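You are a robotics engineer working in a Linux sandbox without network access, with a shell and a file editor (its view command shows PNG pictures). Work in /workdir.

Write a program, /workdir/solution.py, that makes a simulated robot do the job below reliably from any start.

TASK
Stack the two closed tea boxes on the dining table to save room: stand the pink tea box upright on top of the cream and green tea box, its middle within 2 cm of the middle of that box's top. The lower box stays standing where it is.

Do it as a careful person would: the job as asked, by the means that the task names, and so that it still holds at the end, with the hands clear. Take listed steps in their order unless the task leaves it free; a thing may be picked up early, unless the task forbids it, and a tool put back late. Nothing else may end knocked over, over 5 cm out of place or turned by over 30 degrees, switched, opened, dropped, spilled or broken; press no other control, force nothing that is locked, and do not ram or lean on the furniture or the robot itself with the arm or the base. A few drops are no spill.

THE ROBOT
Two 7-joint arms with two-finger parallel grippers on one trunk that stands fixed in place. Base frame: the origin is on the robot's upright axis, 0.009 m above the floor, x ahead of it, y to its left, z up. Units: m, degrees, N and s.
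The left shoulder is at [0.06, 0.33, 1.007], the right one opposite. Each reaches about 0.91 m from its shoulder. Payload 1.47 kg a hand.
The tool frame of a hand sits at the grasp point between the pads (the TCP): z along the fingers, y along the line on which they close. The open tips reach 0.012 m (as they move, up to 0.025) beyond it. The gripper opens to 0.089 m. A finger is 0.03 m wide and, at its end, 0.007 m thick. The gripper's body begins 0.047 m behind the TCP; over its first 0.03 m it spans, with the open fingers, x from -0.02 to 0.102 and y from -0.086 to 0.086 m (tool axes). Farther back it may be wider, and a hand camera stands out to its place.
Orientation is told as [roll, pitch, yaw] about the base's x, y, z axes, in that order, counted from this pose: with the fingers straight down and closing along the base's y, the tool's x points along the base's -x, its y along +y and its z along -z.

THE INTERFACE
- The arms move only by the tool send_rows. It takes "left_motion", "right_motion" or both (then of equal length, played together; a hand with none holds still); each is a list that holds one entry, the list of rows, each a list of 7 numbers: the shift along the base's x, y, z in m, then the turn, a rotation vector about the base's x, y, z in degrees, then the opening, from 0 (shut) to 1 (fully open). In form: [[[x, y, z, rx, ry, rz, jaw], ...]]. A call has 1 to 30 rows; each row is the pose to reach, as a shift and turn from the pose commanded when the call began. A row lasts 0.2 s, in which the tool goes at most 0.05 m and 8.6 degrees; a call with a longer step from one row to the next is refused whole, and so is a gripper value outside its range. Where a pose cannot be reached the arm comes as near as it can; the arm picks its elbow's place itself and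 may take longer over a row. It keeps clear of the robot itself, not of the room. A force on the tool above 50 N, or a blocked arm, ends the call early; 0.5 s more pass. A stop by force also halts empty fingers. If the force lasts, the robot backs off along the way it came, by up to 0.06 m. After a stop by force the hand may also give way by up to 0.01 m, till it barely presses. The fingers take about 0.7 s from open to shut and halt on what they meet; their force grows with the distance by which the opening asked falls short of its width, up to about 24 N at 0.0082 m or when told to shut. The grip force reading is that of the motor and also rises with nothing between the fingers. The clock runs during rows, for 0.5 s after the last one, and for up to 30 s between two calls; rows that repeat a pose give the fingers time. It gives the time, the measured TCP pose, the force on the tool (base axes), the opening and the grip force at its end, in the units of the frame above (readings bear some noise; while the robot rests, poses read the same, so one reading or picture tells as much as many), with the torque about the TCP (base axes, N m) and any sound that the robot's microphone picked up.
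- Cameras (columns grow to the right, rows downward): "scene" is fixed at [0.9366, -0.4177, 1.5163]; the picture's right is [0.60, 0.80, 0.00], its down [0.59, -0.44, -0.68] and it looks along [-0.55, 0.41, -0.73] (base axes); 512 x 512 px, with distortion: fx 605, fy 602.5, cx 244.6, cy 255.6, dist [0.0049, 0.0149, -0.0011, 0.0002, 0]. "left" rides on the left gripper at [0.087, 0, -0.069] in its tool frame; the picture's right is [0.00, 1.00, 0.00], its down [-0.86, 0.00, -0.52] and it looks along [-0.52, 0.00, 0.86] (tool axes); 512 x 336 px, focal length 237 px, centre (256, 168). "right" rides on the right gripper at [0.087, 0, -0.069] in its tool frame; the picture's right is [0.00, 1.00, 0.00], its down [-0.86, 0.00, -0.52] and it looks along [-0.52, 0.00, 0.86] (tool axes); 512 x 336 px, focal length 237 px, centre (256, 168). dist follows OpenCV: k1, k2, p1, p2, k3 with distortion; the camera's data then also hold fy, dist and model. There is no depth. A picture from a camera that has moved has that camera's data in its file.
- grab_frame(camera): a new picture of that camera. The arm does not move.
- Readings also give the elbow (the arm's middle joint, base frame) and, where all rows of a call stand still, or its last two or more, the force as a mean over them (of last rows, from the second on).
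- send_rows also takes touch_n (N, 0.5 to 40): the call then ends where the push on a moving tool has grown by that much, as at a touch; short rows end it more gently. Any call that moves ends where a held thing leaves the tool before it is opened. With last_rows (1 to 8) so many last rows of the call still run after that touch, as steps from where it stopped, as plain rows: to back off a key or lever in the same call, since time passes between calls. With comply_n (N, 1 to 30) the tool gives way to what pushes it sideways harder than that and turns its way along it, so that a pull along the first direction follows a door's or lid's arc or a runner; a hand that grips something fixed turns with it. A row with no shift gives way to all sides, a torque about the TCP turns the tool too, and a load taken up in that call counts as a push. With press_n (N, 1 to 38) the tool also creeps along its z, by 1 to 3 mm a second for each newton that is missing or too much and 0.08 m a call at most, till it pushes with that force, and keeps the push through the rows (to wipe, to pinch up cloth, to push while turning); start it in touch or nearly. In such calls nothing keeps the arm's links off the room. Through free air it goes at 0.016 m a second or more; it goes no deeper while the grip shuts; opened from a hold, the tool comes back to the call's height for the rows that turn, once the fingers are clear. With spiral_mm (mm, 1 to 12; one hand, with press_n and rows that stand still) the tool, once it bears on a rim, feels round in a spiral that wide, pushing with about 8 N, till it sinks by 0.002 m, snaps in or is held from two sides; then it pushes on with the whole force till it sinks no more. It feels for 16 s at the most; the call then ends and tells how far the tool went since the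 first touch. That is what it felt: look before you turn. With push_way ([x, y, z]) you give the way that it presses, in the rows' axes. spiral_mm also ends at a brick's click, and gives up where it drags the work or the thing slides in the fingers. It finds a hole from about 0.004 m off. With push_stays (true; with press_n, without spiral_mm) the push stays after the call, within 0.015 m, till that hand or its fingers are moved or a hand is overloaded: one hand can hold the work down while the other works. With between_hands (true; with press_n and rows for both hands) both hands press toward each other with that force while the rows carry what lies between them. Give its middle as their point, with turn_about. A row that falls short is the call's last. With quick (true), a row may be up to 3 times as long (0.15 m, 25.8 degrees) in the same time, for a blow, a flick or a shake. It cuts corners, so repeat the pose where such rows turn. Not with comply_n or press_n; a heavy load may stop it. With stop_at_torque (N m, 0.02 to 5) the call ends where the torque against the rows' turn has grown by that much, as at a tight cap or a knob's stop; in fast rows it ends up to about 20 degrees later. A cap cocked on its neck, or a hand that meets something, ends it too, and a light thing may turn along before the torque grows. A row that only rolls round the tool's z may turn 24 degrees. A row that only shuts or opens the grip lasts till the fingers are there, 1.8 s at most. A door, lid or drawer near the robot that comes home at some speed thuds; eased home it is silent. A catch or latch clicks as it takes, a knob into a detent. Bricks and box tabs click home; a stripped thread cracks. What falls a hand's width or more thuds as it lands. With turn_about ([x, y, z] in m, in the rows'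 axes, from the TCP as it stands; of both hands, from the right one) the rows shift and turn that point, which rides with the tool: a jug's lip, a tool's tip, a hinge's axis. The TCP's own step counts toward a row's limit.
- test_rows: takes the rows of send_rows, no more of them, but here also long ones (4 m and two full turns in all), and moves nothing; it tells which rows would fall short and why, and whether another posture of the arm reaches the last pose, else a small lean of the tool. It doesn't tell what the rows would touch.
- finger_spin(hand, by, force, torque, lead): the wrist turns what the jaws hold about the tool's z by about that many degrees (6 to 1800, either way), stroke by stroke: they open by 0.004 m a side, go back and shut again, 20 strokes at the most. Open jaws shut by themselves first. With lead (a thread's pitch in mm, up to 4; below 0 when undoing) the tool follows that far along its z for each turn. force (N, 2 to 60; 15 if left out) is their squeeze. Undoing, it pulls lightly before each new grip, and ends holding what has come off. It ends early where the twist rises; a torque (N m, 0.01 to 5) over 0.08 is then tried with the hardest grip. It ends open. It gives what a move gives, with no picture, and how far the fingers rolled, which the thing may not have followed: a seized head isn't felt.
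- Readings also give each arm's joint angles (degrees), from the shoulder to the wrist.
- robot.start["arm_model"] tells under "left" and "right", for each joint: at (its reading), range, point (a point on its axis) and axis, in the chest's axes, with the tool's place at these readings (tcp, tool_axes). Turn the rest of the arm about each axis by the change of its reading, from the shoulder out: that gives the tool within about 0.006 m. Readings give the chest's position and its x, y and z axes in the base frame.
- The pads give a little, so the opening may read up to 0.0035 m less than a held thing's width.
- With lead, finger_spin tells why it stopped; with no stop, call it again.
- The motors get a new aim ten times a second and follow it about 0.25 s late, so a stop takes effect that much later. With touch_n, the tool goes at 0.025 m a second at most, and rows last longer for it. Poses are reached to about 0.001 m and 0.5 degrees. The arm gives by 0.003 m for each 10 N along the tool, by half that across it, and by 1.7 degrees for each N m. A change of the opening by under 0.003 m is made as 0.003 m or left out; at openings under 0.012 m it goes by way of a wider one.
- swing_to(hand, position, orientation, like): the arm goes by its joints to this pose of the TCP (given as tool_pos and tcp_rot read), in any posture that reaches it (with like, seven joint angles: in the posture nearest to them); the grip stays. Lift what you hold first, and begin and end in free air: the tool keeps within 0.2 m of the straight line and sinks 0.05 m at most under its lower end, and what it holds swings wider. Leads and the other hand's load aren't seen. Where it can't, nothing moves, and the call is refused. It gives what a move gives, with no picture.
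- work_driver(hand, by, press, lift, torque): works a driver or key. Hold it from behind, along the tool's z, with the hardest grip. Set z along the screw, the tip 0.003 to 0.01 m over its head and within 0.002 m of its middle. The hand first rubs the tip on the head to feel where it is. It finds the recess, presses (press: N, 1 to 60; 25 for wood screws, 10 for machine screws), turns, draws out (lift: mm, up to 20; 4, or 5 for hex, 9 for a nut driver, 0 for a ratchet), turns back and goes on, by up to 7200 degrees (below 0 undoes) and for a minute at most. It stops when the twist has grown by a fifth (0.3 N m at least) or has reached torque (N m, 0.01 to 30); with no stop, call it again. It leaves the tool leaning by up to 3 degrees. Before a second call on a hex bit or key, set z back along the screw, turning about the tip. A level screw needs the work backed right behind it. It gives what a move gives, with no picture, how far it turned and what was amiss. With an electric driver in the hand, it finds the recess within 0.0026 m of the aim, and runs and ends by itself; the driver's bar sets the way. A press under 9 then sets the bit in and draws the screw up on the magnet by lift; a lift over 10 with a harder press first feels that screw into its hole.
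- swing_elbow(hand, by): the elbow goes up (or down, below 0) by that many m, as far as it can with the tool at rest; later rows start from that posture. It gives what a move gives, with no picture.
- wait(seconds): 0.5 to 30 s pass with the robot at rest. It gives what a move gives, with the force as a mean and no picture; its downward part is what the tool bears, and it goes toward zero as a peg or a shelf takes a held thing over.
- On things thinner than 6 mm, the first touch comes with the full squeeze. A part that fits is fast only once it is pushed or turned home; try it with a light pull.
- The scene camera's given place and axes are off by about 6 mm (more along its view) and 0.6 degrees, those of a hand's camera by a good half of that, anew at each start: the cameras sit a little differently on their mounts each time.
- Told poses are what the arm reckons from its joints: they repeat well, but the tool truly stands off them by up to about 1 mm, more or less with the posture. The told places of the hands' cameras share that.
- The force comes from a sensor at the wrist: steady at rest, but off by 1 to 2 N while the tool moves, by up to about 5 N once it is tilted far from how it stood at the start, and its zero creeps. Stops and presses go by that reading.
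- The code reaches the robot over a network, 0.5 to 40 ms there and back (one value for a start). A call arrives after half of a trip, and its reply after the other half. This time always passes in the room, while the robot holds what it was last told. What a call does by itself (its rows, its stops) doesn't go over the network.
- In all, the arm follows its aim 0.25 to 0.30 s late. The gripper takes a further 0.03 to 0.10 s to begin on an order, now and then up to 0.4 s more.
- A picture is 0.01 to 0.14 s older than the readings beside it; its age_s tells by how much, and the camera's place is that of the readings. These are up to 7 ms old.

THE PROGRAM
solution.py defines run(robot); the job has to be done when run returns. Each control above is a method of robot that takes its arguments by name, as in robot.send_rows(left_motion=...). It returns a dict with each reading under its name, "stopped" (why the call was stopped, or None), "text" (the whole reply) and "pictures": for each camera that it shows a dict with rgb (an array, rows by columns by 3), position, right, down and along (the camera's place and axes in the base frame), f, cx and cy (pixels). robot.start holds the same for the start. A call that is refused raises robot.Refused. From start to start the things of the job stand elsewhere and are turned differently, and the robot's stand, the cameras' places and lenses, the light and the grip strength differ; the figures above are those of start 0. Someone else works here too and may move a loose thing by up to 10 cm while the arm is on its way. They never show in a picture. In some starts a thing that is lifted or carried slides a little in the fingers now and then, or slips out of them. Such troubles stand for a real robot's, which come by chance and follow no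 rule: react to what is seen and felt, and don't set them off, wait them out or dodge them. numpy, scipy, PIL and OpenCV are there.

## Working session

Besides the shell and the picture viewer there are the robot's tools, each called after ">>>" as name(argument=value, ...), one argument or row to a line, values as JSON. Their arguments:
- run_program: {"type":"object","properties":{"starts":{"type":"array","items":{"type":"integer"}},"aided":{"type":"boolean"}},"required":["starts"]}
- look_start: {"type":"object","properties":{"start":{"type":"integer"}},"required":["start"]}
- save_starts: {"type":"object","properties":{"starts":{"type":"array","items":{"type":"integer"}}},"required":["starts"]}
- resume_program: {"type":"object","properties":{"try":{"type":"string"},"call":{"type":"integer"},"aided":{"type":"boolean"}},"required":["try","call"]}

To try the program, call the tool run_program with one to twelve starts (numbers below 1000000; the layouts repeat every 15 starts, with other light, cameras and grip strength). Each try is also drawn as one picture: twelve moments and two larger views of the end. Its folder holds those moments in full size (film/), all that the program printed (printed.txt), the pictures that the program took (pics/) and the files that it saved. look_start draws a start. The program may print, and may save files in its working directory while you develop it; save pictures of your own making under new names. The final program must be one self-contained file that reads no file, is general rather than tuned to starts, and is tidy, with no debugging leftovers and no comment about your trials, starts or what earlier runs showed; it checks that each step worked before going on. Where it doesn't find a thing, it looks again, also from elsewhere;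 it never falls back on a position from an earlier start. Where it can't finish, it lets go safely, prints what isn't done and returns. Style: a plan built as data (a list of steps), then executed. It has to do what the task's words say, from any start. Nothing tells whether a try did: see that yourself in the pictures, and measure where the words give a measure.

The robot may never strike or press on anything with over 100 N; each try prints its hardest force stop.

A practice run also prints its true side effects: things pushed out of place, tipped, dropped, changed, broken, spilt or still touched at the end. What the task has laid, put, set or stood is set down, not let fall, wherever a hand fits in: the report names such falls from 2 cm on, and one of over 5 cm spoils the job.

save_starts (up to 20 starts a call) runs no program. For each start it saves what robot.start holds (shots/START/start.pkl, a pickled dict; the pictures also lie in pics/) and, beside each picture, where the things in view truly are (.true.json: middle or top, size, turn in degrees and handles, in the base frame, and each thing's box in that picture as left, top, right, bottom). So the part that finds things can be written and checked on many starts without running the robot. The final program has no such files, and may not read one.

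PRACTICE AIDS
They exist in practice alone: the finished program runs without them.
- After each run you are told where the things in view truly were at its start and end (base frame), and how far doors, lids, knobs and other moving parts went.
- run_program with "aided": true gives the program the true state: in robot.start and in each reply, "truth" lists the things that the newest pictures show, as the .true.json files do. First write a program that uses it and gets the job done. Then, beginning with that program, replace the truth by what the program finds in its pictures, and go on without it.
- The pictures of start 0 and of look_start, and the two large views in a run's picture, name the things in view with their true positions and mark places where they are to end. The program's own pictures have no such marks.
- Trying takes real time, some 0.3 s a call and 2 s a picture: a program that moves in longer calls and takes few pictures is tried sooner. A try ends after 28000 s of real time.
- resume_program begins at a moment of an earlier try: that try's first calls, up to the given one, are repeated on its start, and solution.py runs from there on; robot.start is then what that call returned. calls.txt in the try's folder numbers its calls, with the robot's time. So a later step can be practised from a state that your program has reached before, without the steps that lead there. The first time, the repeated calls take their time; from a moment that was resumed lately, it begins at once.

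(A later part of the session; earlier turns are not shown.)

```bash
cd /workdir && cat src/b_motion.py
```

```text
# ---------------------------------------------------------------- the arms

FINGERS_DOWN = np.diag([-1.0, 1.0, -1.0])
FULL_OPENING = 0.089
CAMERA_PLACE, CAMERA_AXIS = np.array([0.087, 0, -0.069]), unit(np.array([-0.52, 0, 0.86]))
FINGER_BALLS = 16
SPARE_REACH = 0.006   # the arm is never stretched further than to this much short of straight


@lru_cache(maxsize=None)
def hand_balls(opening):
    """The hand as balls (x, y, z, radius) in its tool frame, the fingers first."""
    fingers = [(x, side * (opening / 2 + radius), z, radius)
               for side in (-1, 1) for x in (-0.009, 0.009)
               for z, radius in ((0.014, 0.006), (0, 0.007), (-0.016, 0.009), (-0.034, 0.012))]
    knuckles = [(0, y, -0.067, 0.02) for y in np.linspace(-0.066, 0.066, 7)]
    camera = [(x, 0, -0.072, 0.026) for x in (0.03, 0.055, 0.078)]
    body = [(0, y, z, 0.042) for y in (-0.025, 0.025) for z in (-0.105, -0.14)]
    wrist = [(0, 0, z, 0.05) for z in (-0.18, -0.22, -0.26)]
    return np.array(fingers + knuckles + camera + body + wrist)


class Kinematics:
    """One arm's joints, from the model that the robot tells."""

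    def __init__(self, start, side):
        model = start["arm_model"][side]
        chest = Pose(np.array(start["chest position"]), np.array(start["chest axes"]).T)
        self.at = np.radians(model["at"])
        self.limits = np.radians(np.array(model["range"]) + (6, -6)).T
        self.points = chest.to_world(np.array(model["point"]))
        self.axes = np.array([unit(chest.R @ axis) for axis in model["axis"]])
        self.tool = chest @ Pose(np.array(model["tcp"]), np.array(model["tool_axes"]).T)
        self.shoulder, elbow, wrist = self.points[[1, 3, 5]]
        self.length = norm(elbow - self.shoulder) + norm(wrist - elbow)
        wrist = self.tool.to_local(wrist)
        self.wrist_aside, self.wrist_behind = norm(wrist[:2]), -wrist[2]

    def spare_reach(self, pose):
        shoulder = pose.to_local(self.shoulder)
        return self.length - np.hypot(norm(shoulder[..., :2]) - self.wrist_aside,
                                      shoulder[..., 2] + self.wrist_behind)

    def raised(self, pose, rise):
        """A pose so much higher, and nearer to the shoulder if it has to be."""
        pose = pose.shifted(rise * UP)
        inward = 0.002 * unit((self.shoulder - pose.p) * (1, 1, 0))
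        return next((pose.shifted(k * inward) for k in range(60)
                     if self.spare_reach(pose.shifted(k * inward)) > SPARE_REACH), pose)

    def forward(self, joints):
        """The tool's pose, and each joint's place and axis."""
        link, points, axes = Pose(np.zeros(3), np.eye(3)), [], []
        turns = turn_by(self.axes * (joints - self.at)[:, None])
        for point, axis, turn in zip(self.points, self.axes, turns):
            points.append(link.to_world(point))
            axes.append(link.R @ axis)
            link = link @ Pose(point - turn @ point, turn)
        return link @ self.tool, np.array(points), np.array(axes)

    def solve(self, goal, joints):
        for _ in range(60):
            pose, points, axes = self.forward(joints)
            error = np.r_[goal.p - pose.p, 0.3 * turn_between(pose.R, goal.R)]
            if norm(error) < 0.001:
                return joints
            jacobian = np.hstack([np.cross(axes, pose.p - points), 0.3 * axes]).T
            step = jacobian.T @ np.linalg.solve(jacobian @ jacobian.T + 4e-4 * np.eye(6), error)
            joints = np.clip(joints + step * min(1, 0.3 / abs(step).max()), *self.limits)
        return None

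    def posture(self, poses):
        """Elbow-up joint angles for the first pose, from which the others follow; or None."""
        way = poses[0].p - self.shoulder
        joints = np.radians([0, 25, 0, 110, 0, 60, 0])
        joints[0] = np.arctan2(way[1], way[0]) * self.axes[0, 2]
        pose, _, axes = self.forward(joints)
        aimed = turn_onto(poses[0].R[:, 2], pose.R[:, 2]) @ poses[0].R
        joints[6] = np.clip(turn_between(pose.R, aimed) @ axes[6], -2.6, 2.6)
        postures = []
        for pose in poses:
            joints = self.solve(pose, joints)
            if joints is None:
                return None
            postures.append(joints)
        return postures[0]


class Arm:
    """One arm's controls. Both arms share the newest readings."""

    def __init__(self, robot, side, readings):
        self.robot, self.side, self.readings = robot, side, readings
        self.kinematics = Kinematics(robot.start, side)
        self.opening = FULL_OPENING

    def reading(self, name):
        return np.array(self.readings[f"{self.side}_{name}"])

    @property
    def pose(self):
        turn = Rotation.from_euler("xyz", self.reading("tcp_rot"), degrees=True)
        return Pose(self.reading("tool_pos"), turn.as_matrix() @ FINGERS_DOWN)

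    def balls(self):
        """The hand and the forearm as balls in the base frame."""
        hand = hand_balls(self.opening)
        joints = self.kinematics.forward(np.radians(self.reading("joint angles")))[1]
        forearm = np.linspace(joints[3], joints[5], 8)
        return np.vstack([np.column_stack([self.pose.to_world(hand[:, :3]), hand[:, 3]]),
                          np.column_stack([forearm, np.full(len(forearm), 0.045)])])

    def _row(self, shift, turn):
        return [*shift.tolist(), *np.degrees(turn).tolist(), float(self.opening / FULL_OPENING)]

    def _send(self, rows, **options):
        reply = self.robot.send_rows(**{f"{self.side}_motion": [rows]}, **options)
        self.readings.update(reply)
        return not reply["stopped"]

    def move(self, goal, step=0.025, **options):
        """Go straight to a pose, by step m a row; True if nothing stopped the hand short of it."""
        for _ in range(4):
            shift, turn = goal.p - self.pose.p, turn_between(self.pose.R, goal.R)
            count = int(max(norm(shift) / step, np.degrees(norm(turn)) / 7)) + 1
            rows = [self._row(shift * k / count, turn * k / count) for k in range(1, count + 1)]
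            if not self._send(rows[:30], **options):
                return False
            if count <= 30:
                break
        return is_near(self.pose, goal, 0.005, 2.5)

    def follow(self, route):
        return all(is_near(self.pose, pose, 0.003, 1.5) or self.move(pose) for pose in route)

    def set_opening(self, opening):
        self.opening = opening
        self._send([self._row(np.zeros(3), np.zeros(3))] * 2)

    def wait(self, seconds):
        self.readings.update(self.robot.wait(seconds=seconds))

    def can_follow(self, poses):
        here = self.pose
        rows = [self._row(pose.p - here.p, turn_between(here.R, pose.R)) for pose in poses]
        return "would fall short" not in self.robot.test_rows(**{f"{self.side}_motion": [rows]})["text"]

    def swing(self, goal, onward=()):
        """Go to a pose by the joints, into a posture that suits the poses onward."""
        posture = self.kinematics.posture([goal, *onward])
        if posture is None:
            return False
        angles = Rotation.from_matrix(goal.R @ FINGERS_DOWN).as_euler("xyz", degrees=True)
        try:
            self.readings.update(self.robot.swing_to(
                hand=self.side, position=goal.p.tolist(), orientation=angles.tolist(),
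                like=np.degrees(posture).tolist()))
        except self.robot.Refused:
            return self.can_follow([goal]) and self.move(goal)
        return is_near(self.pose, goal, 0.01, 4)


# ---------------------------------------------------------------- grasps

HEADROOM = 0.04    # under the carried box, over the green one
SQUEEZE = 0.007    # by so much the fingers are asked to go under the carton's width
REGRASP_COST = 5

Grasp = namedtuple("Grasp", "tool width cost")     # tool: the hand's pose in the box's frame
Goal = namedtuple("Goal", "pose on_green cost")    # where the box may be set down
Move = namedtuple("Move", "arm grasp goal")


def all_grasps():
    """Pinches near the lid or the foot, across either width, from end-on round to side-on."""
    for end, axis, sense, lean in product((UP, -UP), (1, 0), (1, -1), range(-100, 101, 10)):
        y = sense * np.eye(3)[axis]
        z = np.sin(np.radians(lean)) * np.cross(end, y) - np.cos(np.radians(lean)) * end
        pinch = (HALF[2] - 0.027) * end
        stand_off = max(0.009, ((pinch - CORNERS) @ z).max() - 0.035)
        tool = Pose(pinch - stand_off * z, np.column_stack([np.cross(y, z), y, z]))
        leaning = ((lean - 25) / 50) ** 2
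        cost = (0.9 if axis == 0 else 0) + (leaning if lean > 0 else 0.5 + 0.3 * leaning)
        yield Grasp(tool, 2 * HALF[axis], cost)


def bundle(poses):
    return Pose(*map(np.array, zip(*poses)))


def all_fingertip_poses():
    """Poses in which the tips of the shut fingers bear on the origin from above."""
    for yaw, lean in product(range(0, 360, 15), (10, 25, 40, 55)):
        R = yaw_by(yaw) @ turn_by(np.radians([0, lean, 0])) @ FINGERS_DOWN
        yield Pose(-R @ (-0.014, 0, 0.024), R)


GRASPS = list(all_grasps())
GRASP_TOOLS = bundle(grasp.tool for grasp in GRASPS)
FINGERTIP_POSES = bundle(all_fingertip_poses())


def lowest_point(tool):
    balls = hand_balls(FULL_OPENING)
    return (tool.to_world(balls[:, :3])[:, 2] - balls[:, 3]).min()


def drawn_back(tool, rise):
    """A pose on the way out of a grasp: upward and a little backward."""
    return tool.shifted(rise * UP - min(0.3 * rise, 0.03) * tool.R[..., 2] * (1, 1, 0))


class Planner:
    """Chooses hand, grasp and resting pose so that all is within reach and clear of things."""

    def __init__(self, scene, arms):
        self.scene, self.arms = scene, arms
        self.blocked = {arm: [] for arm in arms}

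    def strains(self, arm, tools):
        """How awkward it is to open the hand at each of these poses; infinite where it can't be."""
        spare = np.minimum(arm.kinematics.spare_reach(tools),
                           arm.kinematics.spare_reach(tools.shifted(HEADROOM * UP)))
        balls = hand_balls(FULL_OPENING)[:, None]
        points = np.array([drawn_back(tools, rise).to_world(balls[..., :3]) for rise in (0, 0.05)])
        gap = (distance_to_box(self.scene.boxes["green"], points) - balls[..., 3]).min((0, 1))
        heights = points[0, ..., 2] - balls[..., 3] - self.scene.table_height
        body_height = heights[FINGER_BALLS:].min(0)
        to_shoulder = tools.to_local(arm.kinematics.shoulder)
        twist = abs(np.degrees(np.arctan2(to_shoulder[:, 1], -to_shoulder[:, 0])))
        failures = sum(is_near(tools, pose, 0.03, 15) for pose in self.blocked[arm])
        possible = ((spare > SPARE_REACH) & (spare < 0.42) & (gap > 0.004)
                    & (heights.min(0) > 0.006) & (body_height > 0.025))
        cost = (2 * ramp(spare, 0.07, 0) ** 2 + 3 * ramp(gap, 0.025, 0) + ramp(twist, 90, 180)
                + 2 * ramp(body_height, 0.1, 0.02) + 2 * failures)
        return np.where(possible, cost, np.inf)

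    def over(self, arm, tool, box):
        """The tool's pose with the box lifted from where it rests to carrying height."""
        lowest = max(self.scene.table_height + 2 * HALF[2], box.p[2] - half_height(box.R))
        return arm.kinematics.raised(tool, lowest + HEADROOM + HALF[2] - box.p[2])

    def hover(self, arm, tool):
        """A pose above a grasp, high enough to swing to and from."""
        tops = [box.p[2] + half_height(box.R) for box in self.scene.boxes.values()]
        rise = max(0, max(tops, default=0) + 0.075 - lowest_point(tool))
        return arm.kinematics.raised(drawn_back(tool, rise), 0)

    def route(self, arm, end, extra=0.0):
        """Up, across and down to a pose, with all of the hand passing over the things on the table."""
        start = arm.pose
        shift, turn = end.p - start.p, turn_between(start.R, end.R)
        lowest = min(lowest_point(Pose(start.p + part * shift, turn_by(part * turn) @ start.R))
                     for part in np.linspace(0, 1, 13))
        rise = extra + max(0, self.scene.table_height + 2 * HALF[2] + HEADROOM / 2 - lowest)
        return [arm.kinematics.raised(start, rise), arm.kinematics.raised(end, rise), end]

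    def goals_on_green(self):
        """Upright on the middle of the green box; flush edges are preferred."""
        green = self.scene.boxes["green"]
        return [Goal(Pose(green.p + 2 * HALF * UP, yaw_by(yaw) @ green.R), True, 0.4 * (yaw % 180 > 0))
                for yaw in range(0, 360, 15)]

    def remoteness(self, place):
        return min(norm(place - arm.kinematics.shoulder) for arm in self.arms)

    def free_spots(self, box, margin):
        """Places on the table with nothing but bare wood, or this box, for a margin all round."""
        table = GRID + self.scene.table_height * UP
        free = self.scene.bare_table() | (distance_to_box(box, table) < 0.015)
        room = cv2.distanceTransform(free, cv2.DIST_L2, 5) * GRID_STEP
        return list(table[::4, ::4][room[::4, ::4] > margin])

    def goals_on_table(self, origin):
        """Upright or lying: where the box has rested, or on the free spots nearest to the robot."""
        spots = [np.r_[origin.p[:2], self.scene.table_height]]
        spots += sorted(self.free_spots(origin, 0.07), key=self.remoteness)
        spots = [spot for spot in spots if norm((spot - self.scene.boxes["green"].p)[:2]) > 0.125]
        return [Goal(Pose(spot + half_height(rest) * UP, yaw_by(yaw) @ rest), False,
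                     3 * norm((spot - origin.p)[:2]) + (0 if rest is UPRIGHT else 2))
                for spot in spots[:12:2] for rest in [UPRIGHT] + LYING for yaw in range(0, 360, 30)]

    def has_posture(self, arm, grasp, box):
        tool = box @ grasp.tool
        return arm.kinematics.posture([self.over(arm, tool, box), tool]) is not None

    def best_goal(self, arm, grasp, goals):
        """The easiest of these goals for a box that is held in this way, or None."""
        poses = bundle(goal.pose for goal in goals)
        costs = (self.strains(arm, poses @ grasp.tool) + [goal.cost for goal in goals]
                 + degrees_between(poses.R, self.scene.boxes["pink"].R) / 200)
        return next((goals[i] for i in np.argsort(costs)
                     if costs[i] < np.inf and self.has_posture(arm, grasp, goals[i].pose)), None)

    def next_move(self):
        """The first move of the easiest way onto the green box, or None.

        Where no grasp serves both ends, the way leads over the table, to change the grasp.
        """
        start = self.scene.boxes["pink"]
        goals = self.goals_on_green() + self.goals_on_table(start)
        holds = list(product(self.arms, GRASPS))
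        strains = np.array([np.concatenate([self.strains(arm, pose @ GRASP_TOOLS) for arm in self.arms])
                            for pose in [start] + [goal.pose for goal in goals]])
        taking = strains + [grasp.cost for _, grasp in holds]
        setting = strains[1:] + [[goal.cost] for goal in goals]
< truncated lines 309-367 >
... dict(robot.start)
        self.arms = [Arm(robot, side, readings) for side in HANDS]
        self.scene = Scene()
        self.planner = Planner(self.scene, self.arms)
        self.arm = self.grasp = self.goal = self.taken_from = None
        self.holding = self.done = False
        self.vain_searches = 0

    @property
    def pink(self):
        return self.scene.boxes["pink"]

    @property
    def green(self):
        return self.scene.boxes["green"]

    @property
    def free_arm(self):
        return next(arm for arm in self.arms if arm is not self.arm)

    # Looking

    def take_pictures(self):
        pictures = {name: self.robot.grab_frame(camera=name)["pictures"][name] for name in CAMERAS}
        self.scene.see(pictures, np.vstack([arm.balls() for arm in self.arms]))

    def other_viewpoints(self):
        """Move a free hand to one new viewpoint after another, and yield at each."""
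        table = GRID[self.scene.bare_table() > 0]
        if not len(table):
            table = GRID[norm(GRID) > 0.6]
        target = table[np.argsort(norm(table))[:1500]].mean(0) + self.scene.table_height * UP
        for aside, forward, height in ((0, 0.3, 1.2), (0.12, 0.38, 1.12), (-0.08, 0.3, 1.1)):
            for arm in [self.free_arm] if self.holding else self.arms:
                x, y, _ = arm.kinematics.shoulder
                place = np.array([x + forward, y + aside * np.sign(y), height])
                self.withdraw(arm)
                if arm.swing(looking_at(place, target)):
                    yield

    def find(self, kind):
        """Locate a resting box in the newest pictures, or failing that from elsewhere."""
        if self.scene.locate(kind):
            return
        for _ in self.other_viewpoints():
            self.take_pictures()
            if self.scene.locate(kind):
                return
        self.vain_searches += 1
        raise Setback(f"the {kind} box is not to be seen")

    def grip_holds(self):
        width = self.arm.reading("gripper_width")
        return abs(width - self.grasp.width) < 0.008 and width > self.arm.opening + 0.001

    def check_grip(self):
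        if not self.grip_holds():
            raise Setback("the pink box is not in the fingers")

    def look_while_holding(self):
        """See how the pink box now sits in the fingers and where the green one stands."""
        self.check_grip()
        self.take_pictures()
        tool = self.arm.pose
        if not self.scene.locate_held(tool @ self.grasp.tool.inverse(), tool.R[:, 1]):
            self.arm.wait(0.5)
            raise Setback("the pink box is not to be seen in the fingers")
        self.grasp = self.grasp._replace(tool=self.pink.inverse() @ tool)
        self.find("green")
        if self.goal.on_green:
            self.follow_green()

    def follow_green(self):
        """Keep the goal on the green box; where that has moved, choose the yaw anew."""
        pose = Pose(self.green.p + 2 * HALF * UP, self.goal.pose.R)
        goal = self.goal._replace(pose=pose)
        if (norm(pose.p - self.goal.pose.p) > 0.02
                or self.arm.kinematics.spare_reach(pose @ self.grasp.tool) < SPARE_REACH):
            goal = self.planner.best_goal(self.arm, self.grasp, self.planner.goals_on_green())
        if goal is None:
            raise Setback("the green box can't be reached with this grasp")
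        self.goal = goal

    def stack_error(self):
        """From the middle of the green box's top to the middle of the pink box's foot."""
        return self.pink.to_world(-HALF * UP) - self.green.to_world(HALF * UP)

    def is_clear(self, arm):
        balls = arm.balls()
        return all((distance_to_box(box, balls[:, :3]) - balls[:, 3]).min() > 0.02
                   for box in (self.pink, self.green))

    # Moving

    def withdraw(self, arm):
        """Raise an open hand into free air."""
        arm.follow([self.planner.hover(arm, arm.pose)])

    def give_up_on(self, tool, why):
        """Make the planner shun a pose that the hand did not get to."""
        self.planner.blocked[self.arm].append(tool)
        raise Setback(why)

    def above(self, goal):
        return self.planner.over(self.arm, goal.pose @ self.grasp.tool, goal.pose)

    def carry_to(self, goal):
        """Take the held box over a goal: straight if the arm can, else by a higher swing."""
        arm, tool = self.arm, goal.pose @ self.grasp.tool
        route = self.planner.route(arm, self.above(goal))
        if arm.can_follow(route + [tool]):
            arrived = arm.follow(route)
        else:
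            up, across, down = self.planner.route(arm, self.above(goal), extra=0.06)
            arrived = arm.follow([up]) and arm.swing(across, [down, tool]) and arm.follow([down])
        self.check_grip()
        return arrived

    def lower_onto(self, box):
        """Lower the held box toward a pose until it bears on something; True if it does."""
        tool, last_stop = box @ self.grasp.tool, np.inf
        for _ in range(8):
            height = self.arm.pose.p[2] - tool.p[2]
            if height > 0.02:
                free = self.arm.move(tool.shifted(0.012 * UP), step=0.004, touch_n=3)
            else:
                free = self.arm.move(tool.shifted(-0.015 * UP), step=0.002, touch_n=2.5)
            height = self.arm.pose.p[2] - tool.p[2]
            if (free and height < 0) or not self.grip_holds():
                return False
            if not free:
                if last_stop - height < 0.003 or abs(height) < 0.004:
                    return True
                last_stop = height
        return False

    def raise_box(self):
        """Bring the held box up to where it clears the green one."""
        held = self.arm.pose @ self.grasp.tool.inverse()
        rise = self.green.p[2] + HALF[2] + HEADROOM - (held.p[2] - half_height(held.R))
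        raised = rise < 0.01 or self.arm.follow([self.arm.kinematics.raised(self.arm.pose, rise)])
        self.check_grip()
        return raised

    # Steps

    def survey(self):
        self.take_pictures()
        self.find("green")
        self.find("pink")
        error = self.stack_error()
        self.done = (is_upright(self.pink) and norm(error[:2]) < 0.013 and abs(error[2]) < 0.015
                     and all(self.is_clear(arm) for arm in self.arms))

    def choose_move(self):
        move = self.planner.next_move()
        if move is None:
            raise Setback("no grasp within reach leads to the stack")
        self.arm, self.grasp, self.goal = move

    def post_watcher(self):
        """Put the free hand out of the way, where its camera shows both boxes from the side."""
        watcher = self.free_arm
        side = np.sign(watcher.kinematics.shoulder[1])
        busy = [self.arm.kinematics.shoulder, self.arm.pose.p]
        for box in (self.pink, self.goal.pose):
            busy += [box.p, (box @ self.grasp.tool).to_world(-0.2 * UP)]
        y = side * min(max(side * place[1] for place in busy) + 0.32, 0.6)
        place = np.array([0.35, y, self.scene.table_height + 0.37])
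        post = looking_at(place, (self.pink.p + 2 * self.green.p) / 3 + HALF * UP)
        if not is_near(watcher.pose, post, 0.06, 15):
            self.withdraw(watcher)
            if not watcher.swing(post):
                watcher.move(Pose(place, watcher.pose.R))
        if side * (y - watcher.pose.p[1]) > 0.12:
            raise Setback("the free hand is still in the way")

    def hover_over_pink(self):
        tool = self.pink @ self.grasp.tool
        onward = [tool, self.planner.over(self.arm, tool, self.pink)]
        if not (self.arm.swing(self.planner.hover(self.arm, tool), onward)
                and self.arm.can_follow(onward)):
            self.give_up_on(tool, "the arm does not get to the chosen grasp")

    def look_closely(self):
        pink, green = self.pink, self.green
        self.take_pictures()
        self.scene.locate("green")
        if not (self.scene.locate("pink") and is_near(pink, self.pink, 0.02, 8)
                and norm(green.p - self.green.p) < 0.02):
            raise Setback("a box is not where it was seen before")

    def reach_round_pink(self):
        expected, tool = self.pink, self.pink @ self.grasp.tool
        rise = max(0.06, self.scene.table_height + 2 * HALF[2] + 0.015 - lowest_point(tool))
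        if not (self.arm.follow([self.arm.kinematics.raised(drawn_back(tool, rise), 0)])
                and self.arm.move(tool, step=0.005, touch_n=4)):
            self.give_up_on(tool, "the hand was stopped on its way down")
        self.take_pictures()
        if not (self.scene.locate("pink") and is_near(expected, self.pink, 0.01, 6)):
            self.give_up_on(tool, "the pink box is not between the fingers")
        if not is_near(expected, self.pink, 0.002, 1.5):
            self.arm.move(self.pink @ self.grasp.tool, step=0.004, touch_n=4)

    def grip(self):
        self.taken_from, self.holding = self.pink, True
        self.arm.set_opening(self.grasp.width + 0.006)
        self.arm.set_opening(self.grasp.width - SQUEEZE)
        self.check_grip()

    def lift(self):
        lifted = self.arm.move(self.planner.over(self.arm, self.arm.pose, self.pink), step=0.02)
        self.look_while_holding()
        if not (lifted and self.raise_box()):
            raise Setback("the hand did not get up to carrying height")

    def carry(self):
        """Bring the box over its goal, and correct until the pictures show it there."""
        for _ in range(6):
            if not (self.raise_box() and self.carry_to(self.goal)):
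                self.give_up_on(self.goal.pose @ self.grasp.tool, "the hand did not get over the goal")
            self.look_while_holding()
            wanted = self.above(self.goal)
            if (norm((self.arm.pose.p - wanted.p)[:2]) < 0.006
                    and degrees_between(self.arm.pose.R, wanted.R) < 4):
                return
        raise Setback("the pink box does not stay over its goal")

    def set_down(self):
        for _ in range(4):
            bears = self.lower_onto(self.goal.pose)
            self.look_while_holding()
            error = self.pink.p - self.goal.pose.p
            if (bears and norm(error[:2]) < 0.008 and abs(error[2]) < 0.01
                    and lean_of(self.pink.R) < 6):
                return
            self.carry()
        raise Setback("the pink box does not come to rest at its goal")

    def let_go(self):
        self.arm.set_opening(self.grasp.width + 0.006)
        self.arm.set_opening(FULL_OPENING)
        self.holding = False
        self.withdraw(self.arm)
        if not self.is_clear(self.arm):
            raise Setback("the hand is not clear of the boxes")

    def check_result(self):
        self.arm.wait(1.0)
        self.survey()
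        if self.goal.on_green and not self.done:
            raise Setback("the pink box does not stand on the middle of the green one")

    # After a setback

    def choose_drag(self):
        move = None if is_upright(self.pink) else self.planner.dragging_move()
        if move is None:
            raise Setback("the pink box can't be dragged to a better place")
        self.arm, self.grasp, self.goal = move

    def drag(self):
        arm, tool = self.arm, self.pink @ self.grasp.tool
        arm.set_opening(0.0)
        arm.follow([drawn_back(tool, 0.03)])
        for _ in range(3):
            if arm.pose.p[2] > tool.p[2] + 0.006:
                arm.move(tool.shifted(-0.012 * UP), step=0.003, touch_n=2)
        if not is_near(arm.pose, tool, 0.01, 5):
            self.give_up_on(tool, "the fingertips did not meet the top of the box")
        arm.move(arm.pose.shifted((self.goal.pose.p - self.pink.p) * (1, 1, 0)),
                 step=0.007, press_n=3, push_way=[0, 0, -1])

    def check_drag(self):
        before = self.pink
        self.survey()
        if is_near(before, self.pink, 0.015, 10):
            self.give_up_on(before @ self.grasp.tool, "the pink box did not follow the fingertips")

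    def put_back(self):
        """Set the held box down on the table: where it was taken, or on another free spot."""
        goals = self.planner.goals_on_table(self.taken_from)
        goal = goals and self.planner.best_goal(self.arm, self.grasp, goals)
        if not (self.raise_box() and goal and self.carry_to(goal) and self.lower_onto(goal.pose)):
            held = self.arm.pose @ self.grasp.tool.inverse()
            self.lower_onto(held.shifted((self.scene.table_height + half_height(held.R) - held.p[2]) * UP))

    def let_go_safely(self):
        if self.holding:
            if self.grip_holds():
                execute([Step("put the pink box back on the table", Job.put_back)], self)
            self.arm.set_opening(FULL_OPENING)
            self.holding = False
        if self.arm:
            self.withdraw(self.arm)
            if self.arm.opening < FULL_OPENING:
                self.arm.set_opening(FULL_OPENING)


Step = namedtuple("Step", "name action remedy", defaults=[()])   # remedy: steps for when it fails

LET_GO_SAFELY = Step("let go safely", Job.let_go_safely)
APPROACH = [
    Step("post the free hand to watch", Job.post_watcher),
    Step("hover over the pink box", Job.hover_over_pink),
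    Step("look at both boxes from near by", Job.look_closely),
]
DRAG_FREE = [
    Step("choose where to drag the pink box", Job.choose_drag),
    *APPROACH,
    Step("drag the pink box", Job.drag),
    LET_GO_SAFELY,
    Step("check the drag", Job.check_drag),
]
PLAN = [
    Step("find both tea boxes", Job.survey),
    Step("choose hand, grasp and goal", Job.choose_move, remedy=DRAG_FREE),
    *APPROACH,
    Step("reach round the pink box", Job.reach_round_pink),
    Step("grip the pink box", Job.grip),
    Step("lift the pink box", Job.lift),
    Step("carry the pink box over its goal", Job.carry),
    Step("set the pink box down", Job.set_down),
    Step("let go and clear the hand", Job.let_go),
    Step("check the result", Job.check_result),
]
ROUNDS, VAIN_SEARCHES = 12, 3   # after so many the job is given up


def execute(steps, job):
    """Take the steps in their order, until one fails or the job is done."""
    for step in steps:
        try:
            step.action(job)
        except Exception as trouble:   # whatever it was, the hand still has to let go safely
            print(f"Could not {step.name}: {trouble}.")
            execute(step.remedy, job)
            return
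        if job.done:
            return


def run(robot):
    job = Job(robot)
    for _ in range(ROUNDS):
        execute(PLAN, job)
        if job.done:
            print(f"Done: the pink box stands on the green one, "
                  f"{1000 * norm(job.stack_error()[:2]):.0f} mm from the middle of its top.")
            return
        execute([LET_GO_SAFELY], job)
        if job.vain_searches >= VAIN_SEARCHES:
            break
    print("Not done: the pink tea box does not stand on the middle of the cream and green one.")
```

```bash
cd /workdir && sed -n 300,372p src/b_motion.py; cat src/z_debug.py src/x_move.py build.sh lg.sh
```

```text
        Where no grasp serves both ends, the way leads over the table, to change the grasp.
        """
        start = self.scene.boxes["pink"]
        goals = self.goals_on_green() + self.goals_on_table(start)
        holds = list(product(self.arms, GRASPS))
        strains = np.array([np.concatenate([self.strains(arm, pose @ GRASP_TOOLS) for arm in self.arms])
                            for pose in [start] + [goal.pose for goal in goals]])
        taking = strains + [grasp.cost for _, grasp in holds]
        setting = strains[1:] + [[goal.cost] for goal in goals]
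        onward = np.array([[0 if goal.on_green else np.inf] for goal in goals])
        for _ in range(2):
            regrasping = REGRASP_COST + taking[1:] + (setting + onward).min(0)
            onward = np.minimum(onward, regrasping.min(1, keepdims=True))
        turning = [[degrees_between(start.R, goal.pose.R) / 200] for goal in goals]
        costs = taking[0] + turning + setting + onward
        while costs.min() < np.inf:
            goal, hold = np.unravel_index(costs.argmin(), costs.shape)
            if not self.has_posture(*holds[hold], start):
                costs[:, hold] = np.inf
            elif not self.has_posture(*holds[hold], goals[goal].pose):
                costs[goal, hold] = np.inf
            else:
                return Move(*holds[hold], goals[goal])
        return None

    def goals_for_dragging(self, box):
        """Where a box can slide without meeting the green one; best where it is easily gripped."""
        green, outline = self.scene.boxes["green"], box.to_world(edge_samples().T)
        gap = min(distance_to_box(green, outline).min(), 0.015)
        for spot in self.free_spots(box, 0.05):
            shift = (spot - box.p) * (1, 1, 0)
            swept = np.linspace(outline, outline + shift, 9)
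            if 0.03 < norm(shift) < 0.2 and distance_to_box(green, swept).min() >= gap:
                end = box.shifted(shift)
                taking = min(self.strains(arm, end @ GRASP_TOOLS).min() for arm in self.arms)
                yield Goal(end, False, min(taking, 12) + 15 * self.remoteness(end.p) + 5 * norm(shift))

    def dragging_move(self):
        """For a fallen box that no grasp reaches: a slide under the fingertips, or None."""
        box, moves = self.scene.boxes["pink"], []
        top, lengthwise = box.p + half_height(box.R) * UP, box.R[:, 2] * (1, 1, 0)
        for goal, arm, offset in product(self.goals_for_dragging(box), self.arms, (0, 0.042, -0.042)):
            tools = FINGERTIP_POSES.shifted(top + offset * lengthwise)
            costs = 50 * abs(offset) + sum(self.strains(arm, tools.shifted(part * (goal.pose.p - box.p)))
                                           for part in (0, 0.5, 1)) / 2
            tool = Pose(tools.p[costs.argmin()], tools.R[costs.argmin()])
            moves.append(Move(arm, Grasp(box.inverse() @ tool, 0, costs.min()), goal))
        moves.sort(key=lambda move: move.grasp.cost + move.goal.cost)
        return next((move for move in moves if move.grasp.cost < np.inf
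                     and self.has_posture(move.arm, move.grasp, box)), None)


def looking_at(place, target):
    """A tool pose at a place, whose camera shows the target clear of the fingers."""
    way = unit(target - place - FINGERS_DOWN @ CAMERA_PLACE)
    bearing = np.degrees(np.arctan2(way[1], way[0]))
    level = yaw_by(bearing) @ FINGERS_DOWN
    return Pose(place, turn_onto(level @ CAMERA_AXIS, unit(way + 0.1 * UP)) @ level)


# ---------------------------------------------------------------- the job

class Job:
    """The steps of the job and what they share."""

    def __init__(self, robot):
        self.robot = robot
        readings = dict(robot.start)
        self.arms = [Arm(robot, side, readings) for side in HANDS]
        self.scene = Scene()
        self.planner = Planner(self.scene, self.arms)
        self.arm = self.grasp = self.goal = self.taken_from = None
        self.holding = self.done = False


import time as _time, pickle as _pickle, warnings as _w
_w.filterwarnings('ignore','Gimbal')
np.set_printoptions(precision=4, suppress=True, linewidth=160)
_T = {}
def _fmt(b): return f"{b.p} rpy {Rotation.from_matrix(b.R).as_euler('xyz', degrees=True).round(1)}"
def _err(k, b):
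    t = _T.get(k)
    return f"ERR {((b.p - t['centre']) * 1000).round(1)} tilt {t['tilt']} yaw {t['yaw']}" if t else ''
_execute = execute
def _wrap(step):
    def action(job):
        t = _time.process_time(); ok = False
        try:
            _hook(job, step); step.action(job); ok = True
        except Exception as e:
            if not isinstance(e, Setback):
                import traceback; print('Could CRASH', traceback.format_exc().replace('\n', ' | '))
            raise
        finally:
            a = job.arm
            print(f"[{job.arms[0].readings['clock']}] {step.name} ok={ok} cpu={_time.process_time()-t:.1f}",
                  *((a.side, _fmt(a.pose), 'w', float(a.reading('gripper_width')), float(a.reading('gripper_force')), a.reading('wrist_force').tolist()) if a else ''))
            if step.name.startswith('choose') and ok:
                print('   grasp', job.grasp.width, 'lean', round(np.degrees(np.arctan2(job.grasp.tool.R[2, 0], -job.grasp.tool.R[2, 2]))), 'goal', _fmt(job.goal.pose), job.goal.on_green, 'pinch z', job.grasp.tool.p[2].round(3))
    return step._replace(action=action)
def execute(steps, job): _execute([_wrap(s) for s in steps], job)
def _hook(job, step): pass
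_upd = Scene._update
def _u(s, k, f):
    _upd(s, k, f); print('     saw', k, _fmt(s.boxes[k]), *[f"{x.view.camera[0]}{x.score:.2f}" for x in f], _err(k, s.boxes[k]))
Scene._update = _u
_lh = Scene.locate_held
def _l(s, g, ax):
    ok = _lh(s, g, ax); b = s.boxes['pink']
    sc = [f"{v.camera[0]}{s._matcher(v, 'pink', g).sighting(b.shifted(s.fusion.seeming_shift(v, b.p)[0])).score:.2f}" for v in s.views]
    print('     held', ok, _fmt(b), *sc, 'slid', ((b.p - g.p) * 1000).round(1), round(degrees_between(b.R, g.R), 1), _err('pink', b)); return ok
Scene.locate_held = _l
_send = Arm._send
def _s(s, rows, **o):
    ok = _send(s, rows, **o); r = s.readings
    extra = [l for l in r['text'].split('\n') if not l.startswith(('left_', 'right_', 'chest', 'clock')) and 'allow a turn' not in l]
    if extra: print('     !', r['clock'], s.pose.p, s.reading('wrist_force'), [e.split('; the comm')[0][:170] for e in extra])
    return ok
Arm._send = _s
class _Rec:
    def __init__(s, r): s.r, s.start, s.Refused, s.log = r, r.start, r.Refused, []
    def __getattr__(s, n):
        def f(**k):
            try: out = getattr(s.r, n)(**k)
            except s.Refused as e: print('     REFUSED', n, e); s.log.append((n, k, str(e))); raise
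            s.log.append((n, k, out))
            if n == 'swing_to' and out['stopped']: print('     ! swing', out['stopped'])
            if n == 'test_rows' and 'short' in out['text']: print('     ? ', out['text'][:200])
            for t in out.get('truth') or []:
                if t['name'] in ('lotus tea box', 'jasmine tea box'): _T['pink' if t['name'][0] == 'l' else 'green'] = t
            return out
        return f
def _before(robot): pass
_run = run
def run(robot):
    import contextlib
    rec = _Rec(robot)
    try:
        with open('log.txt', 'w') as f, contextlib.redirect_stdout(f):
            _before(rec); rec.log.clear(); _run(rec)
    finally:
        _pickle.dump((rec.start, rec.log), open('rec.pkl', 'wb'))
    print(''.join(l for l in open('log.txt') if l.startswith(('Could', 'Done', 'Not'))))

_state = {}
def _shift(job, k, d, yaw):
    s = job.scene; b = s.boxes[k]; s.boxes[k] = Pose(b.p + d, yaw_by(yaw) @ b.R); s.fusion.state[Fusion.SLOTS[k]] += d
    s.turns_seen[k] = [(yaw_by(yaw) @ R, w) for R, w in s.turns_seen[k]]
    if k == 'green': job.goal = job.goal._replace(pose=job.goal.pose.shifted(d))
def _hook(job, step):
    if step.action is Job.choose_move and 'rng' not in _state:
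        _state['rng'] = np.random.default_rng(int(abs(job.pink.p[0]) * 1e7) % 100000)
        _state['green'] = [Job.carry, Job.set_down][_state['rng'].integers(2)]
    if step.action in _state or 'rng' not in _state: return
    rng, a = _state['rng'], job.arm
    def pick(tool, box, other):
        for _ in range(200):
            d = yaw_by(rng.uniform(0, 360))[:, 0] * rng.uniform(0.025, 0.1)
            if a.kinematics.spare_reach(tool.shifted(d + 0.04 * UP)) > 0.02 and (other is None or norm((box.p + d - other.p)[:2]) > 0.13): return d
        return 0 * d
    if step.action is Job.reach_round_pink:
        _state[step.action] = 1; d = pick(job.pink @ job.grasp.tool, job.pink, job.green)
        _shift(job, 'pink', d, rng.uniform(-20, 20)); print('Could INJECTED pink', d)
    if step.action is Job.grip:
        _state[step.action] = 1; t = a.pose; _state['nominal'] = job.grasp
        sw = rng.uniform(-14, 14); d = 0.008 * UP + rng.uniform(-.008, .008) * np.cross(UP, t.R[:, 1])
        a.move(Pose(t.p + d, turn_by(np.radians(sw) * t.R[:, 1]) @ t.R)); print('Could INJECTED slide', d, round(sw))
    if step.action is _state['green']:
        _state[step.action] = 1; d = pick(job.goal.pose @ job.grasp.tool, job.green, None)
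        if step.action is Job.set_down: a.move(a.pose.shifted(d))
        _shift(job, 'green', d, rng.uniform(-20, 20)); print('Could INJECTED green', step.name, d)
cd /workdir; cat src/a_vision.py src/b_motion.py "$@" > solution.py
# usage: lg.sh dir nlines
sed -n '/INJECTED/,$p' runs/$1/log.txt | grep -v "saw green\|post the free\|let go safely" | sed -E 's/ cpu=[0-9.]+//; s/ w 0.088.*//; s/ +/ /g; s/(find both tea boxes|look at both boxes from near by|choose hand, grasp and goal) (ok=[A-Za-z]*).*/\1 \2/' | cut -c1-170 | head -$2
```

```bash
cd /workdir && ls runs/019_start35 runs/019_start35/film; cat runs/019_start35/printed.txt; cut -c1-230 runs/019_start35/log.txt | head -120
```

```text
runs/019_start35:
calls.txt
film
film.png
log.txt
pics
printed.txt
rec.pkl
solution.py

runs/019_start35/film:
00_0s.png
01_17s.png
02_33s.png
03_53s.png
04_68s.png
05_81s.png
06_97s.png
07_109s.png
08_124s.png
09_147s.png
10_173s.png
11_190s.png
Could INJECTED pink [-0.0461  0.0834  0.    ]
Could not reach round the pink box: the pink box is not between the fingers.
Could INJECTED slide [-0.0017 -0.0041  0.008 ] -8
Could not lift the pink box: the pink box is not in the fingers.
Could not lift the pink box: the pink box is not in the fingers.
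Could not lift the pink box: the pink box is not in the fingers.
Could not find both tea boxes: the pink box is not to be seen.
Could not find both tea boxes: the pink box is not to be seen.
Could not find both tea boxes: the pink box is not to be seen.
Not done: the pink tea box does not stand on the middle of the cream and green one.

     saw green [ 0.6373 -0.0115  0.7891] rpy [   0.     0.  -138.9] s0.68 r0.73 l0.75 ERR [ 3.3  2.5 -4.9] tilt 0 yaw -139.0
     saw pink [0.7101 0.0629 0.7906] rpy [  0.    0.  -21.9] l0.86 s0.88 ERR [ 2.1  2.9 -3.4] tilt 0 yaw 157.0
[0.0] find both tea boxes ok=True cpu=2.6
[0.0] choose hand, grasp and goal ok=True cpu=0.9 right [ 0.3551 -0.1654  1.1001] rpy [180.    0.1 179.9] w 0.0888 0.0 [0.0, 0.0, 0.0]
   grasp 0.07 lean 20 goal [ 0.6373 -0.0115  0.8991] rpy [  0.    0.  -18.9] True pinch z 0.036
[9.2] post the free hand to watch ok=True cpu=0.0 right [ 0.3551 -0.1654  1.1001] rpy [180.    0.1 179.9] w 0.0888 0.0 [-0.2, 0.1, -0.2]
[11.8] hover over the pink box ok=True cpu=0.0 right [0.7056 0.0502 0.9423] rpy [-179.8  -19.9   68. ] w 0.0888 0.1 [-0.1, -0.3, -0.1]
     saw green [ 0.6354 -0.0131  0.7921] rpy [   0.    0. -139.] s0.82 l0.74 r0.68 ERR [ 1.4  0.9 -1.9] tilt 0 yaw -139.0
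     saw pink [0.7094 0.0601 0.7927] rpy [  0.    0.  -22.3] s0.88 l0.81 r0.92 ERR [ 1.4  0.1 -1.3] tilt 0 yaw 157.0
[11.8] look at both boxes from near by ok=True cpu=0.7 right [0.7056 0.0502 0.9423] rpy [-179.8  -19.9   68. ] w 0.0888 0.1 [-0.1, -0.3, -0.1]
Could INJECTED pink [-0.0461  0.0834  0.    ]
     saw pink [0.7098 0.046  0.7736] rpy [  0.    0.  -25.5] r0.74 ERR [  1.8 -14.  -20.4] tilt 0 yaw 157.0
[17.2] reach round the pink box ok=False cpu=4.2 right [0.6627 0.1414 0.8293] rpy [179.8 -20.   82.1] w 0.0888 0.0 [-0.2, -0.4, -0.3]
Could not reach round the pink box: the pink box is not between the fingers.
[23.1] let go safely ok=True cpu=0.0 right [0.6599 0.1297 0.9444] rpy [-179.9  -20.3   81.9] w 0.0888 0.0 [-0.5, -0.6, 0.1]
     saw green [ 0.6352 -0.0135  0.7925] rpy [   0.     0.  -139.2] l0.73 r0.76 ERR [ 1.2  0.5 -1.5] tilt 0 yaw -139.0
     saw pink [0.71   0.0567 0.7858] rpy [  0.    0.  -23.2] s0.84 l0.79 r0.84 ERR [ 2.  -3.3 -8.2] tilt 0 yaw 157.0
[23.1] find both tea boxes ok=True cpu=0.5 right [0.6599 0.1297 0.9444] rpy [-179.9  -20.3   81.9] w 0.0888 0.0 [-0.5, -0.6, 0.1]
[23.1] choose hand, grasp and goal ok=True cpu=0.9 left [0.3503 0.3829 1.1041] rpy [-179.8   32.8  137.2] w 0.0888 0.1 [0.3, -0.4, 0.0]
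   grasp 0.07 lean 10 goal [ 0.6352 -0.0135  0.9025] rpy [ 0.   0.  40.8] True pinch z 0.037
[28.6] post the free hand to watch ok=True cpu=0.0 left [0.3503 0.3829 1.1041] rpy [-179.8   32.8  137.2] w 0.0888 0.1 [0.1, -0.4, -0.1]
[33.2] hover over the pink box ok=True cpu=0.0 left [0.6979 0.0688 0.9442] rpy [-179.9  -10.  -113.1] w 0.0888 0.1 [-0.3, -0.2, 0.3]
     saw green [ 0.6346 -0.0148  0.7922] rpy [   0.     0.  -139.3] s0.72 l0.80 r0.73 ERR [ 0.6 -0.8 -1.8] tilt 0 yaw -139.0
     saw pink [0.709  0.0578 0.7889] rpy [  0.    0.  -22.8] s0.88 l0.83 ERR [ 1.  -2.2 -5.1] tilt 0 yaw 157.0
[33.2] look at both boxes from near by ok=True cpu=0.6 left [0.6979 0.0688 0.9442] rpy [-179.9  -10.  -113.1] w 0.0888 0.1 [-0.3, -0.2, 0.3]
     saw pink [0.7088 0.0582 0.7899] rpy [  0.    0.  -22.7] s0.61 l0.71 ERR [ 0.8 -1.8 -4.1] tilt 0 yaw 157.0
[38.1] reach round the pink box ok=True cpu=0.4 left [0.7099 0.059  0.8257] rpy [-180.   -10.  -112.5] w 0.0888 0.1 [-0.3, 0.0, 0.1]
Could INJECTED slide [-0.0017 -0.0041  0.008 ] -8
[42.7] grip the pink box ok=True cpu=0.0 left [0.7087 0.0553 0.8353] rpy [-179.9   -1.9 -112.5] w 0.0672 10.2 [0.6, -0.1, 2.4]
     ! 44.5 [0.6884 0.0638 0.9478] [ 0.1  0.  -0.5] ['stopped in row 7 (left hand): the held thing left the tool']
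[44.5] lift the pink box ok=False cpu=0.0 left [0.6884 0.0638 0.9478] rpy [ 179.9   -1.9 -112.5] w 0.0631 0.1 [0.1, 0.0, -0.5]
Could not lift the pink box: the pink box is not in the fingers.
[46.4] let go safely ok=True cpu=0.0 left [0.6885 0.0639 0.9495] rpy [ 179.9   -1.9 -112.5] w 0.0888 0.0 [0.0, -0.1, 0.0]
     saw green [ 0.6346 -0.0149  0.7922] rpy [   0.     0.  -139.2] s0.59 l0.90 r0.75 ERR [ 0.6 -0.9 -1.8] tilt 0 yaw -139.0
     saw pink [0.6977 0.0618 0.7913] rpy [  0.    0.  -22.3] s0.88 l0.84 ERR [ 0.7 -1.2 -2.7] tilt 0 yaw 157.0
[46.4] find both tea boxes ok=True cpu=0.5 left [0.6885 0.0639 0.9495] rpy [ 179.9   -1.9 -112.5] w 0.0888 0.0 [0.0, -0.1, 0.0]
[46.4] choose hand, grasp and goal ok=True cpu=0.9 right [ 0.3501 -0.3334  1.1074] rpy [ 179.8   31.7 -139.2] w 0.0888 0.1 [0.3, -0.7, -0.7]
   grasp 0.07 lean 20 goal [ 0.6346 -0.0149  0.9022] rpy [  0.    0.  -19.2] True pinch z 0.036
[52.5] post the free hand to watch ok=True cpu=0.0 right [ 0.3502 -0.3334  1.1074] rpy [ 179.8   31.7 -139.2] w 0.0888 0.1 [0.5, -0.6, -0.6]
[56.5] hover over the pink box ok=True cpu=0.0 right [0.6932 0.0493 0.9442] rpy [179.8 -19.8  68. ] w 0.0888 0.1 [-0.2, -0.6, -0.5]
     saw green [ 0.6346 -0.0148  0.7925] rpy [   0.     0.  -139.2] s0.83 l0.73 r0.68 ERR [ 0.6 -0.8 -1.5] tilt 0 yaw -139.0
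     saw pink [0.6979 0.0625 0.7925] rpy [  0.    0.  -22.4] s0.88 l0.80 r0.93 ERR [ 0.9 -0.5 -1.5] tilt 0 yaw 157.0
[56.5] look at both boxes from near by ok=True cpu=0.6 right [0.6932 0.0493 0.9442] rpy [179.8 -19.8  68. ] w 0.0888 0.1 [-0.2, -0.6, -0.5]
     saw pink [0.6979 0.0626 0.7925] rpy [  0.    0.  -22.5] s0.70 l0.72 r0.63 ERR [ 0.9 -0.4 -1.5] tilt 0 yaw 157.0
[61.4] reach round the pink box ok=True cpu=0.3 right [0.6964 0.0595 0.8282] rpy [-179.8  -20.1   67.3] w 0.0888 0.0 [-0.3, -0.4, -0.5]
[64.0] grip the pink box ok=True cpu=0.0 right [0.6965 0.0596 0.8289] rpy [-179.8  -20.1   67.3] w 0.0672 9.9 [-0.2, -0.4, 1.4]
     ! 65.5 [0.6965 0.0595 0.9278] [ 0.  -0.6 -0.5] ['stopped in row 6 (right hand): the held thing left the tool']
[65.5] lift the pink box ok=False cpu=0.0 right [0.6965 0.0595 0.9278] rpy [-179.9  -20.2   67.2] w 0.0629 0.1 [0.0, -0.6, -0.5]
Could not lift the pink box: the pink box is not in the fingers.
[67.7] let go safely ok=True cpu=0.0 right [0.6957 0.0576 0.9445] rpy [-179.9  -20.2   67.2] w 0.0883 0.1 [-0.1, 0.5, -1.0]
     saw green [ 0.6347 -0.0148  0.793 ] rpy [   0.     0.  -139.3] s0.82 l0.73 r0.65 ERR [ 0.7 -0.8 -1. ] tilt 0 yaw -139.0
     saw pink [0.6977 0.0625 0.793 ] rpy [  0.    0.  -22.4] s0.89 l0.80 r0.91 ERR [ 0.7  0.5 -1. ] tilt 0 yaw 158.0
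[67.7] find both tea boxes ok=True cpu=0.5 right [0.6957 0.0576 0.9445] rpy [-179.9  -20.2   67.2] w 0.0883 0.1 [-0.1, 0.5, -1.0]
[67.7] choose hand, grasp and goal ok=True cpu=0.9 right [0.6957 0.0576 0.9445] rpy [-179.9  -20.2   67.2] w 0.0883 0.1 [-0.1, 0.5, -1.0]
   grasp 0.07 lean 20 goal [ 0.6347 -0.0148  0.903 ] rpy [  0.    0.  -19.3] True pinch z 0.036
[67.7] post the free hand to watch ok=True cpu=0.0 right [0.6957 0.0576 0.9445] rpy [-179.9  -20.2   67.2] w 0.0883 0.1 [-0.1, 0.5, -1.0]
[70.0] hover over the pink box ok=True cpu=0.0 right [0.6926 0.0498 0.9452] rpy [-179.9  -20.2   67.8] w 0.0888 0.0 [-0.2, -0.4, 0.0]
     saw green [ 0.6347 -0.0147  0.7933] rpy [   0.     0.  -139.3] s0.83 l0.74 r0.68 ERR [ 0.7 -0.7 -0.7] tilt 0 yaw -139.0
     saw pink [0.6976 0.0624 0.7933] rpy [  0.    0.  -22.4] s0.89 l0.80 r0.93 ERR [ 0.6  0.4 -0.7] tilt 0 yaw 158.0
[70.0] look at both boxes from near by ok=True cpu=0.5 right [0.6926 0.0498 0.9452] rpy [-179.9  -20.2   67.8] w 0.0888 0.0 [-0.2, -0.4, 0.0]
     saw pink [0.6976 0.0624 0.7934] rpy [  0.    0.  -22.4] s0.70 l0.74 r0.65 ERR [ 0.6  0.4 -0.6] tilt 0 yaw 158.0
[74.8] reach round the pink box ok=True cpu=0.4 right [0.6974 0.0597 0.8309] rpy [179.9 -19.9  67.8] w 0.0888 0.1 [-0.4, -0.3, 0.3]
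[77.5] grip the pink box ok=True cpu=0.0 right [0.6972 0.0599 0.8315] rpy [179.9 -19.9  67.8] w 0.0667 11.2 [0.1, -0.4, 1.3]
     ! 79.6 [0.6971 0.0597 0.9763] [-0.1 -0.4 -0.9] ['stopped in row 8 (right hand): the held thing left the tool']
[79.6] lift the pink box ok=False cpu=0.0 right [0.6971 0.0597 0.9763] rpy [179.9 -19.8  67.8] w 0.0624 0.0 [-0.1, -0.4, -0.9]
Could not lift the pink box: the pink box is not in the fingers.
     ! 80.8 [0.697  0.0597 0.9768] [-0.4 -0.6 -0.3] ['heard: thud']
[80.8] let go safely ok=True cpu=0.0 right [0.697  0.0597 0.9768] rpy [179.9 -19.8  67.8] w 0.0883 0.0 [-0.4, -0.6, -0.3]
     saw green [ 0.6348 -0.0147  0.7937] rpy [   0.     0.  -139.2] s0.84 l0.73 r0.66 ERR [ 0.8 -0.7 -0.3] tilt 0 yaw -139.0
[115.1] find both tea boxes ok=False cpu=25.9 right [ 0.3595 -0.2501  1.0997] rpy [-180.    20.5 -144.7] w 0.0888 0.1 [0.2, -0.7, -0.5]
Could not find both tea boxes: the pink box is not to be seen.
[115.1] let go safely ok=True cpu=0.0 right [ 0.3595 -0.2501  1.0997] rpy [-180.    20.5 -144.7] w 0.0888 0.1 [0.2, -0.7, -0.5]
     saw green [ 0.6348 -0.0146  0.7937] rpy [   0.     0.  -139.2] s0.86 l0.77 r0.79 ERR [ 0.8 -0.6 -0.3] tilt 0 yaw -139.0
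[152.5] find both tea boxes ok=False cpu=28.6 right [ 0.359  -0.2498  1.1   ] rpy [-179.8   18.7 -147.9] w 0.0888 0.1 [0.2, -0.5, -0.3]
Could not find both tea boxes: the pink box is not to be seen.
[152.5] let go safely ok=True cpu=0.0 right [ 0.359  -0.2498  1.1   ] rpy [-179.8   18.7 -147.9] w 0.0888 0.1 [0.2, -0.5, -0.3]
     saw green [ 0.6348 -0.0146  0.7937] rpy [   0.     0.  -139.2] s0.86 l0.77 r0.78 ERR [ 0.8 -0.6 -0.3] tilt 0 yaw -139.0
[189.8] find both tea boxes ok=False cpu=28.2 right [ 0.3595 -0.2493  1.1002] rpy [-179.7   18.8 -147.9] w 0.0883 0.0 [0.2, -0.4, -0.7]
Could not find both tea boxes: the pink box is not to be seen.
[189.8] let go safely ok=True cpu=0.0 right [ 0.3595 -0.2493  1.1002] rpy [-179.7   18.8 -147.9] w 0.0883 0.0 [0.2, -0.4, -0.7]
Not done: the pink tea box does not stand on the middle of the cream and green one.
```

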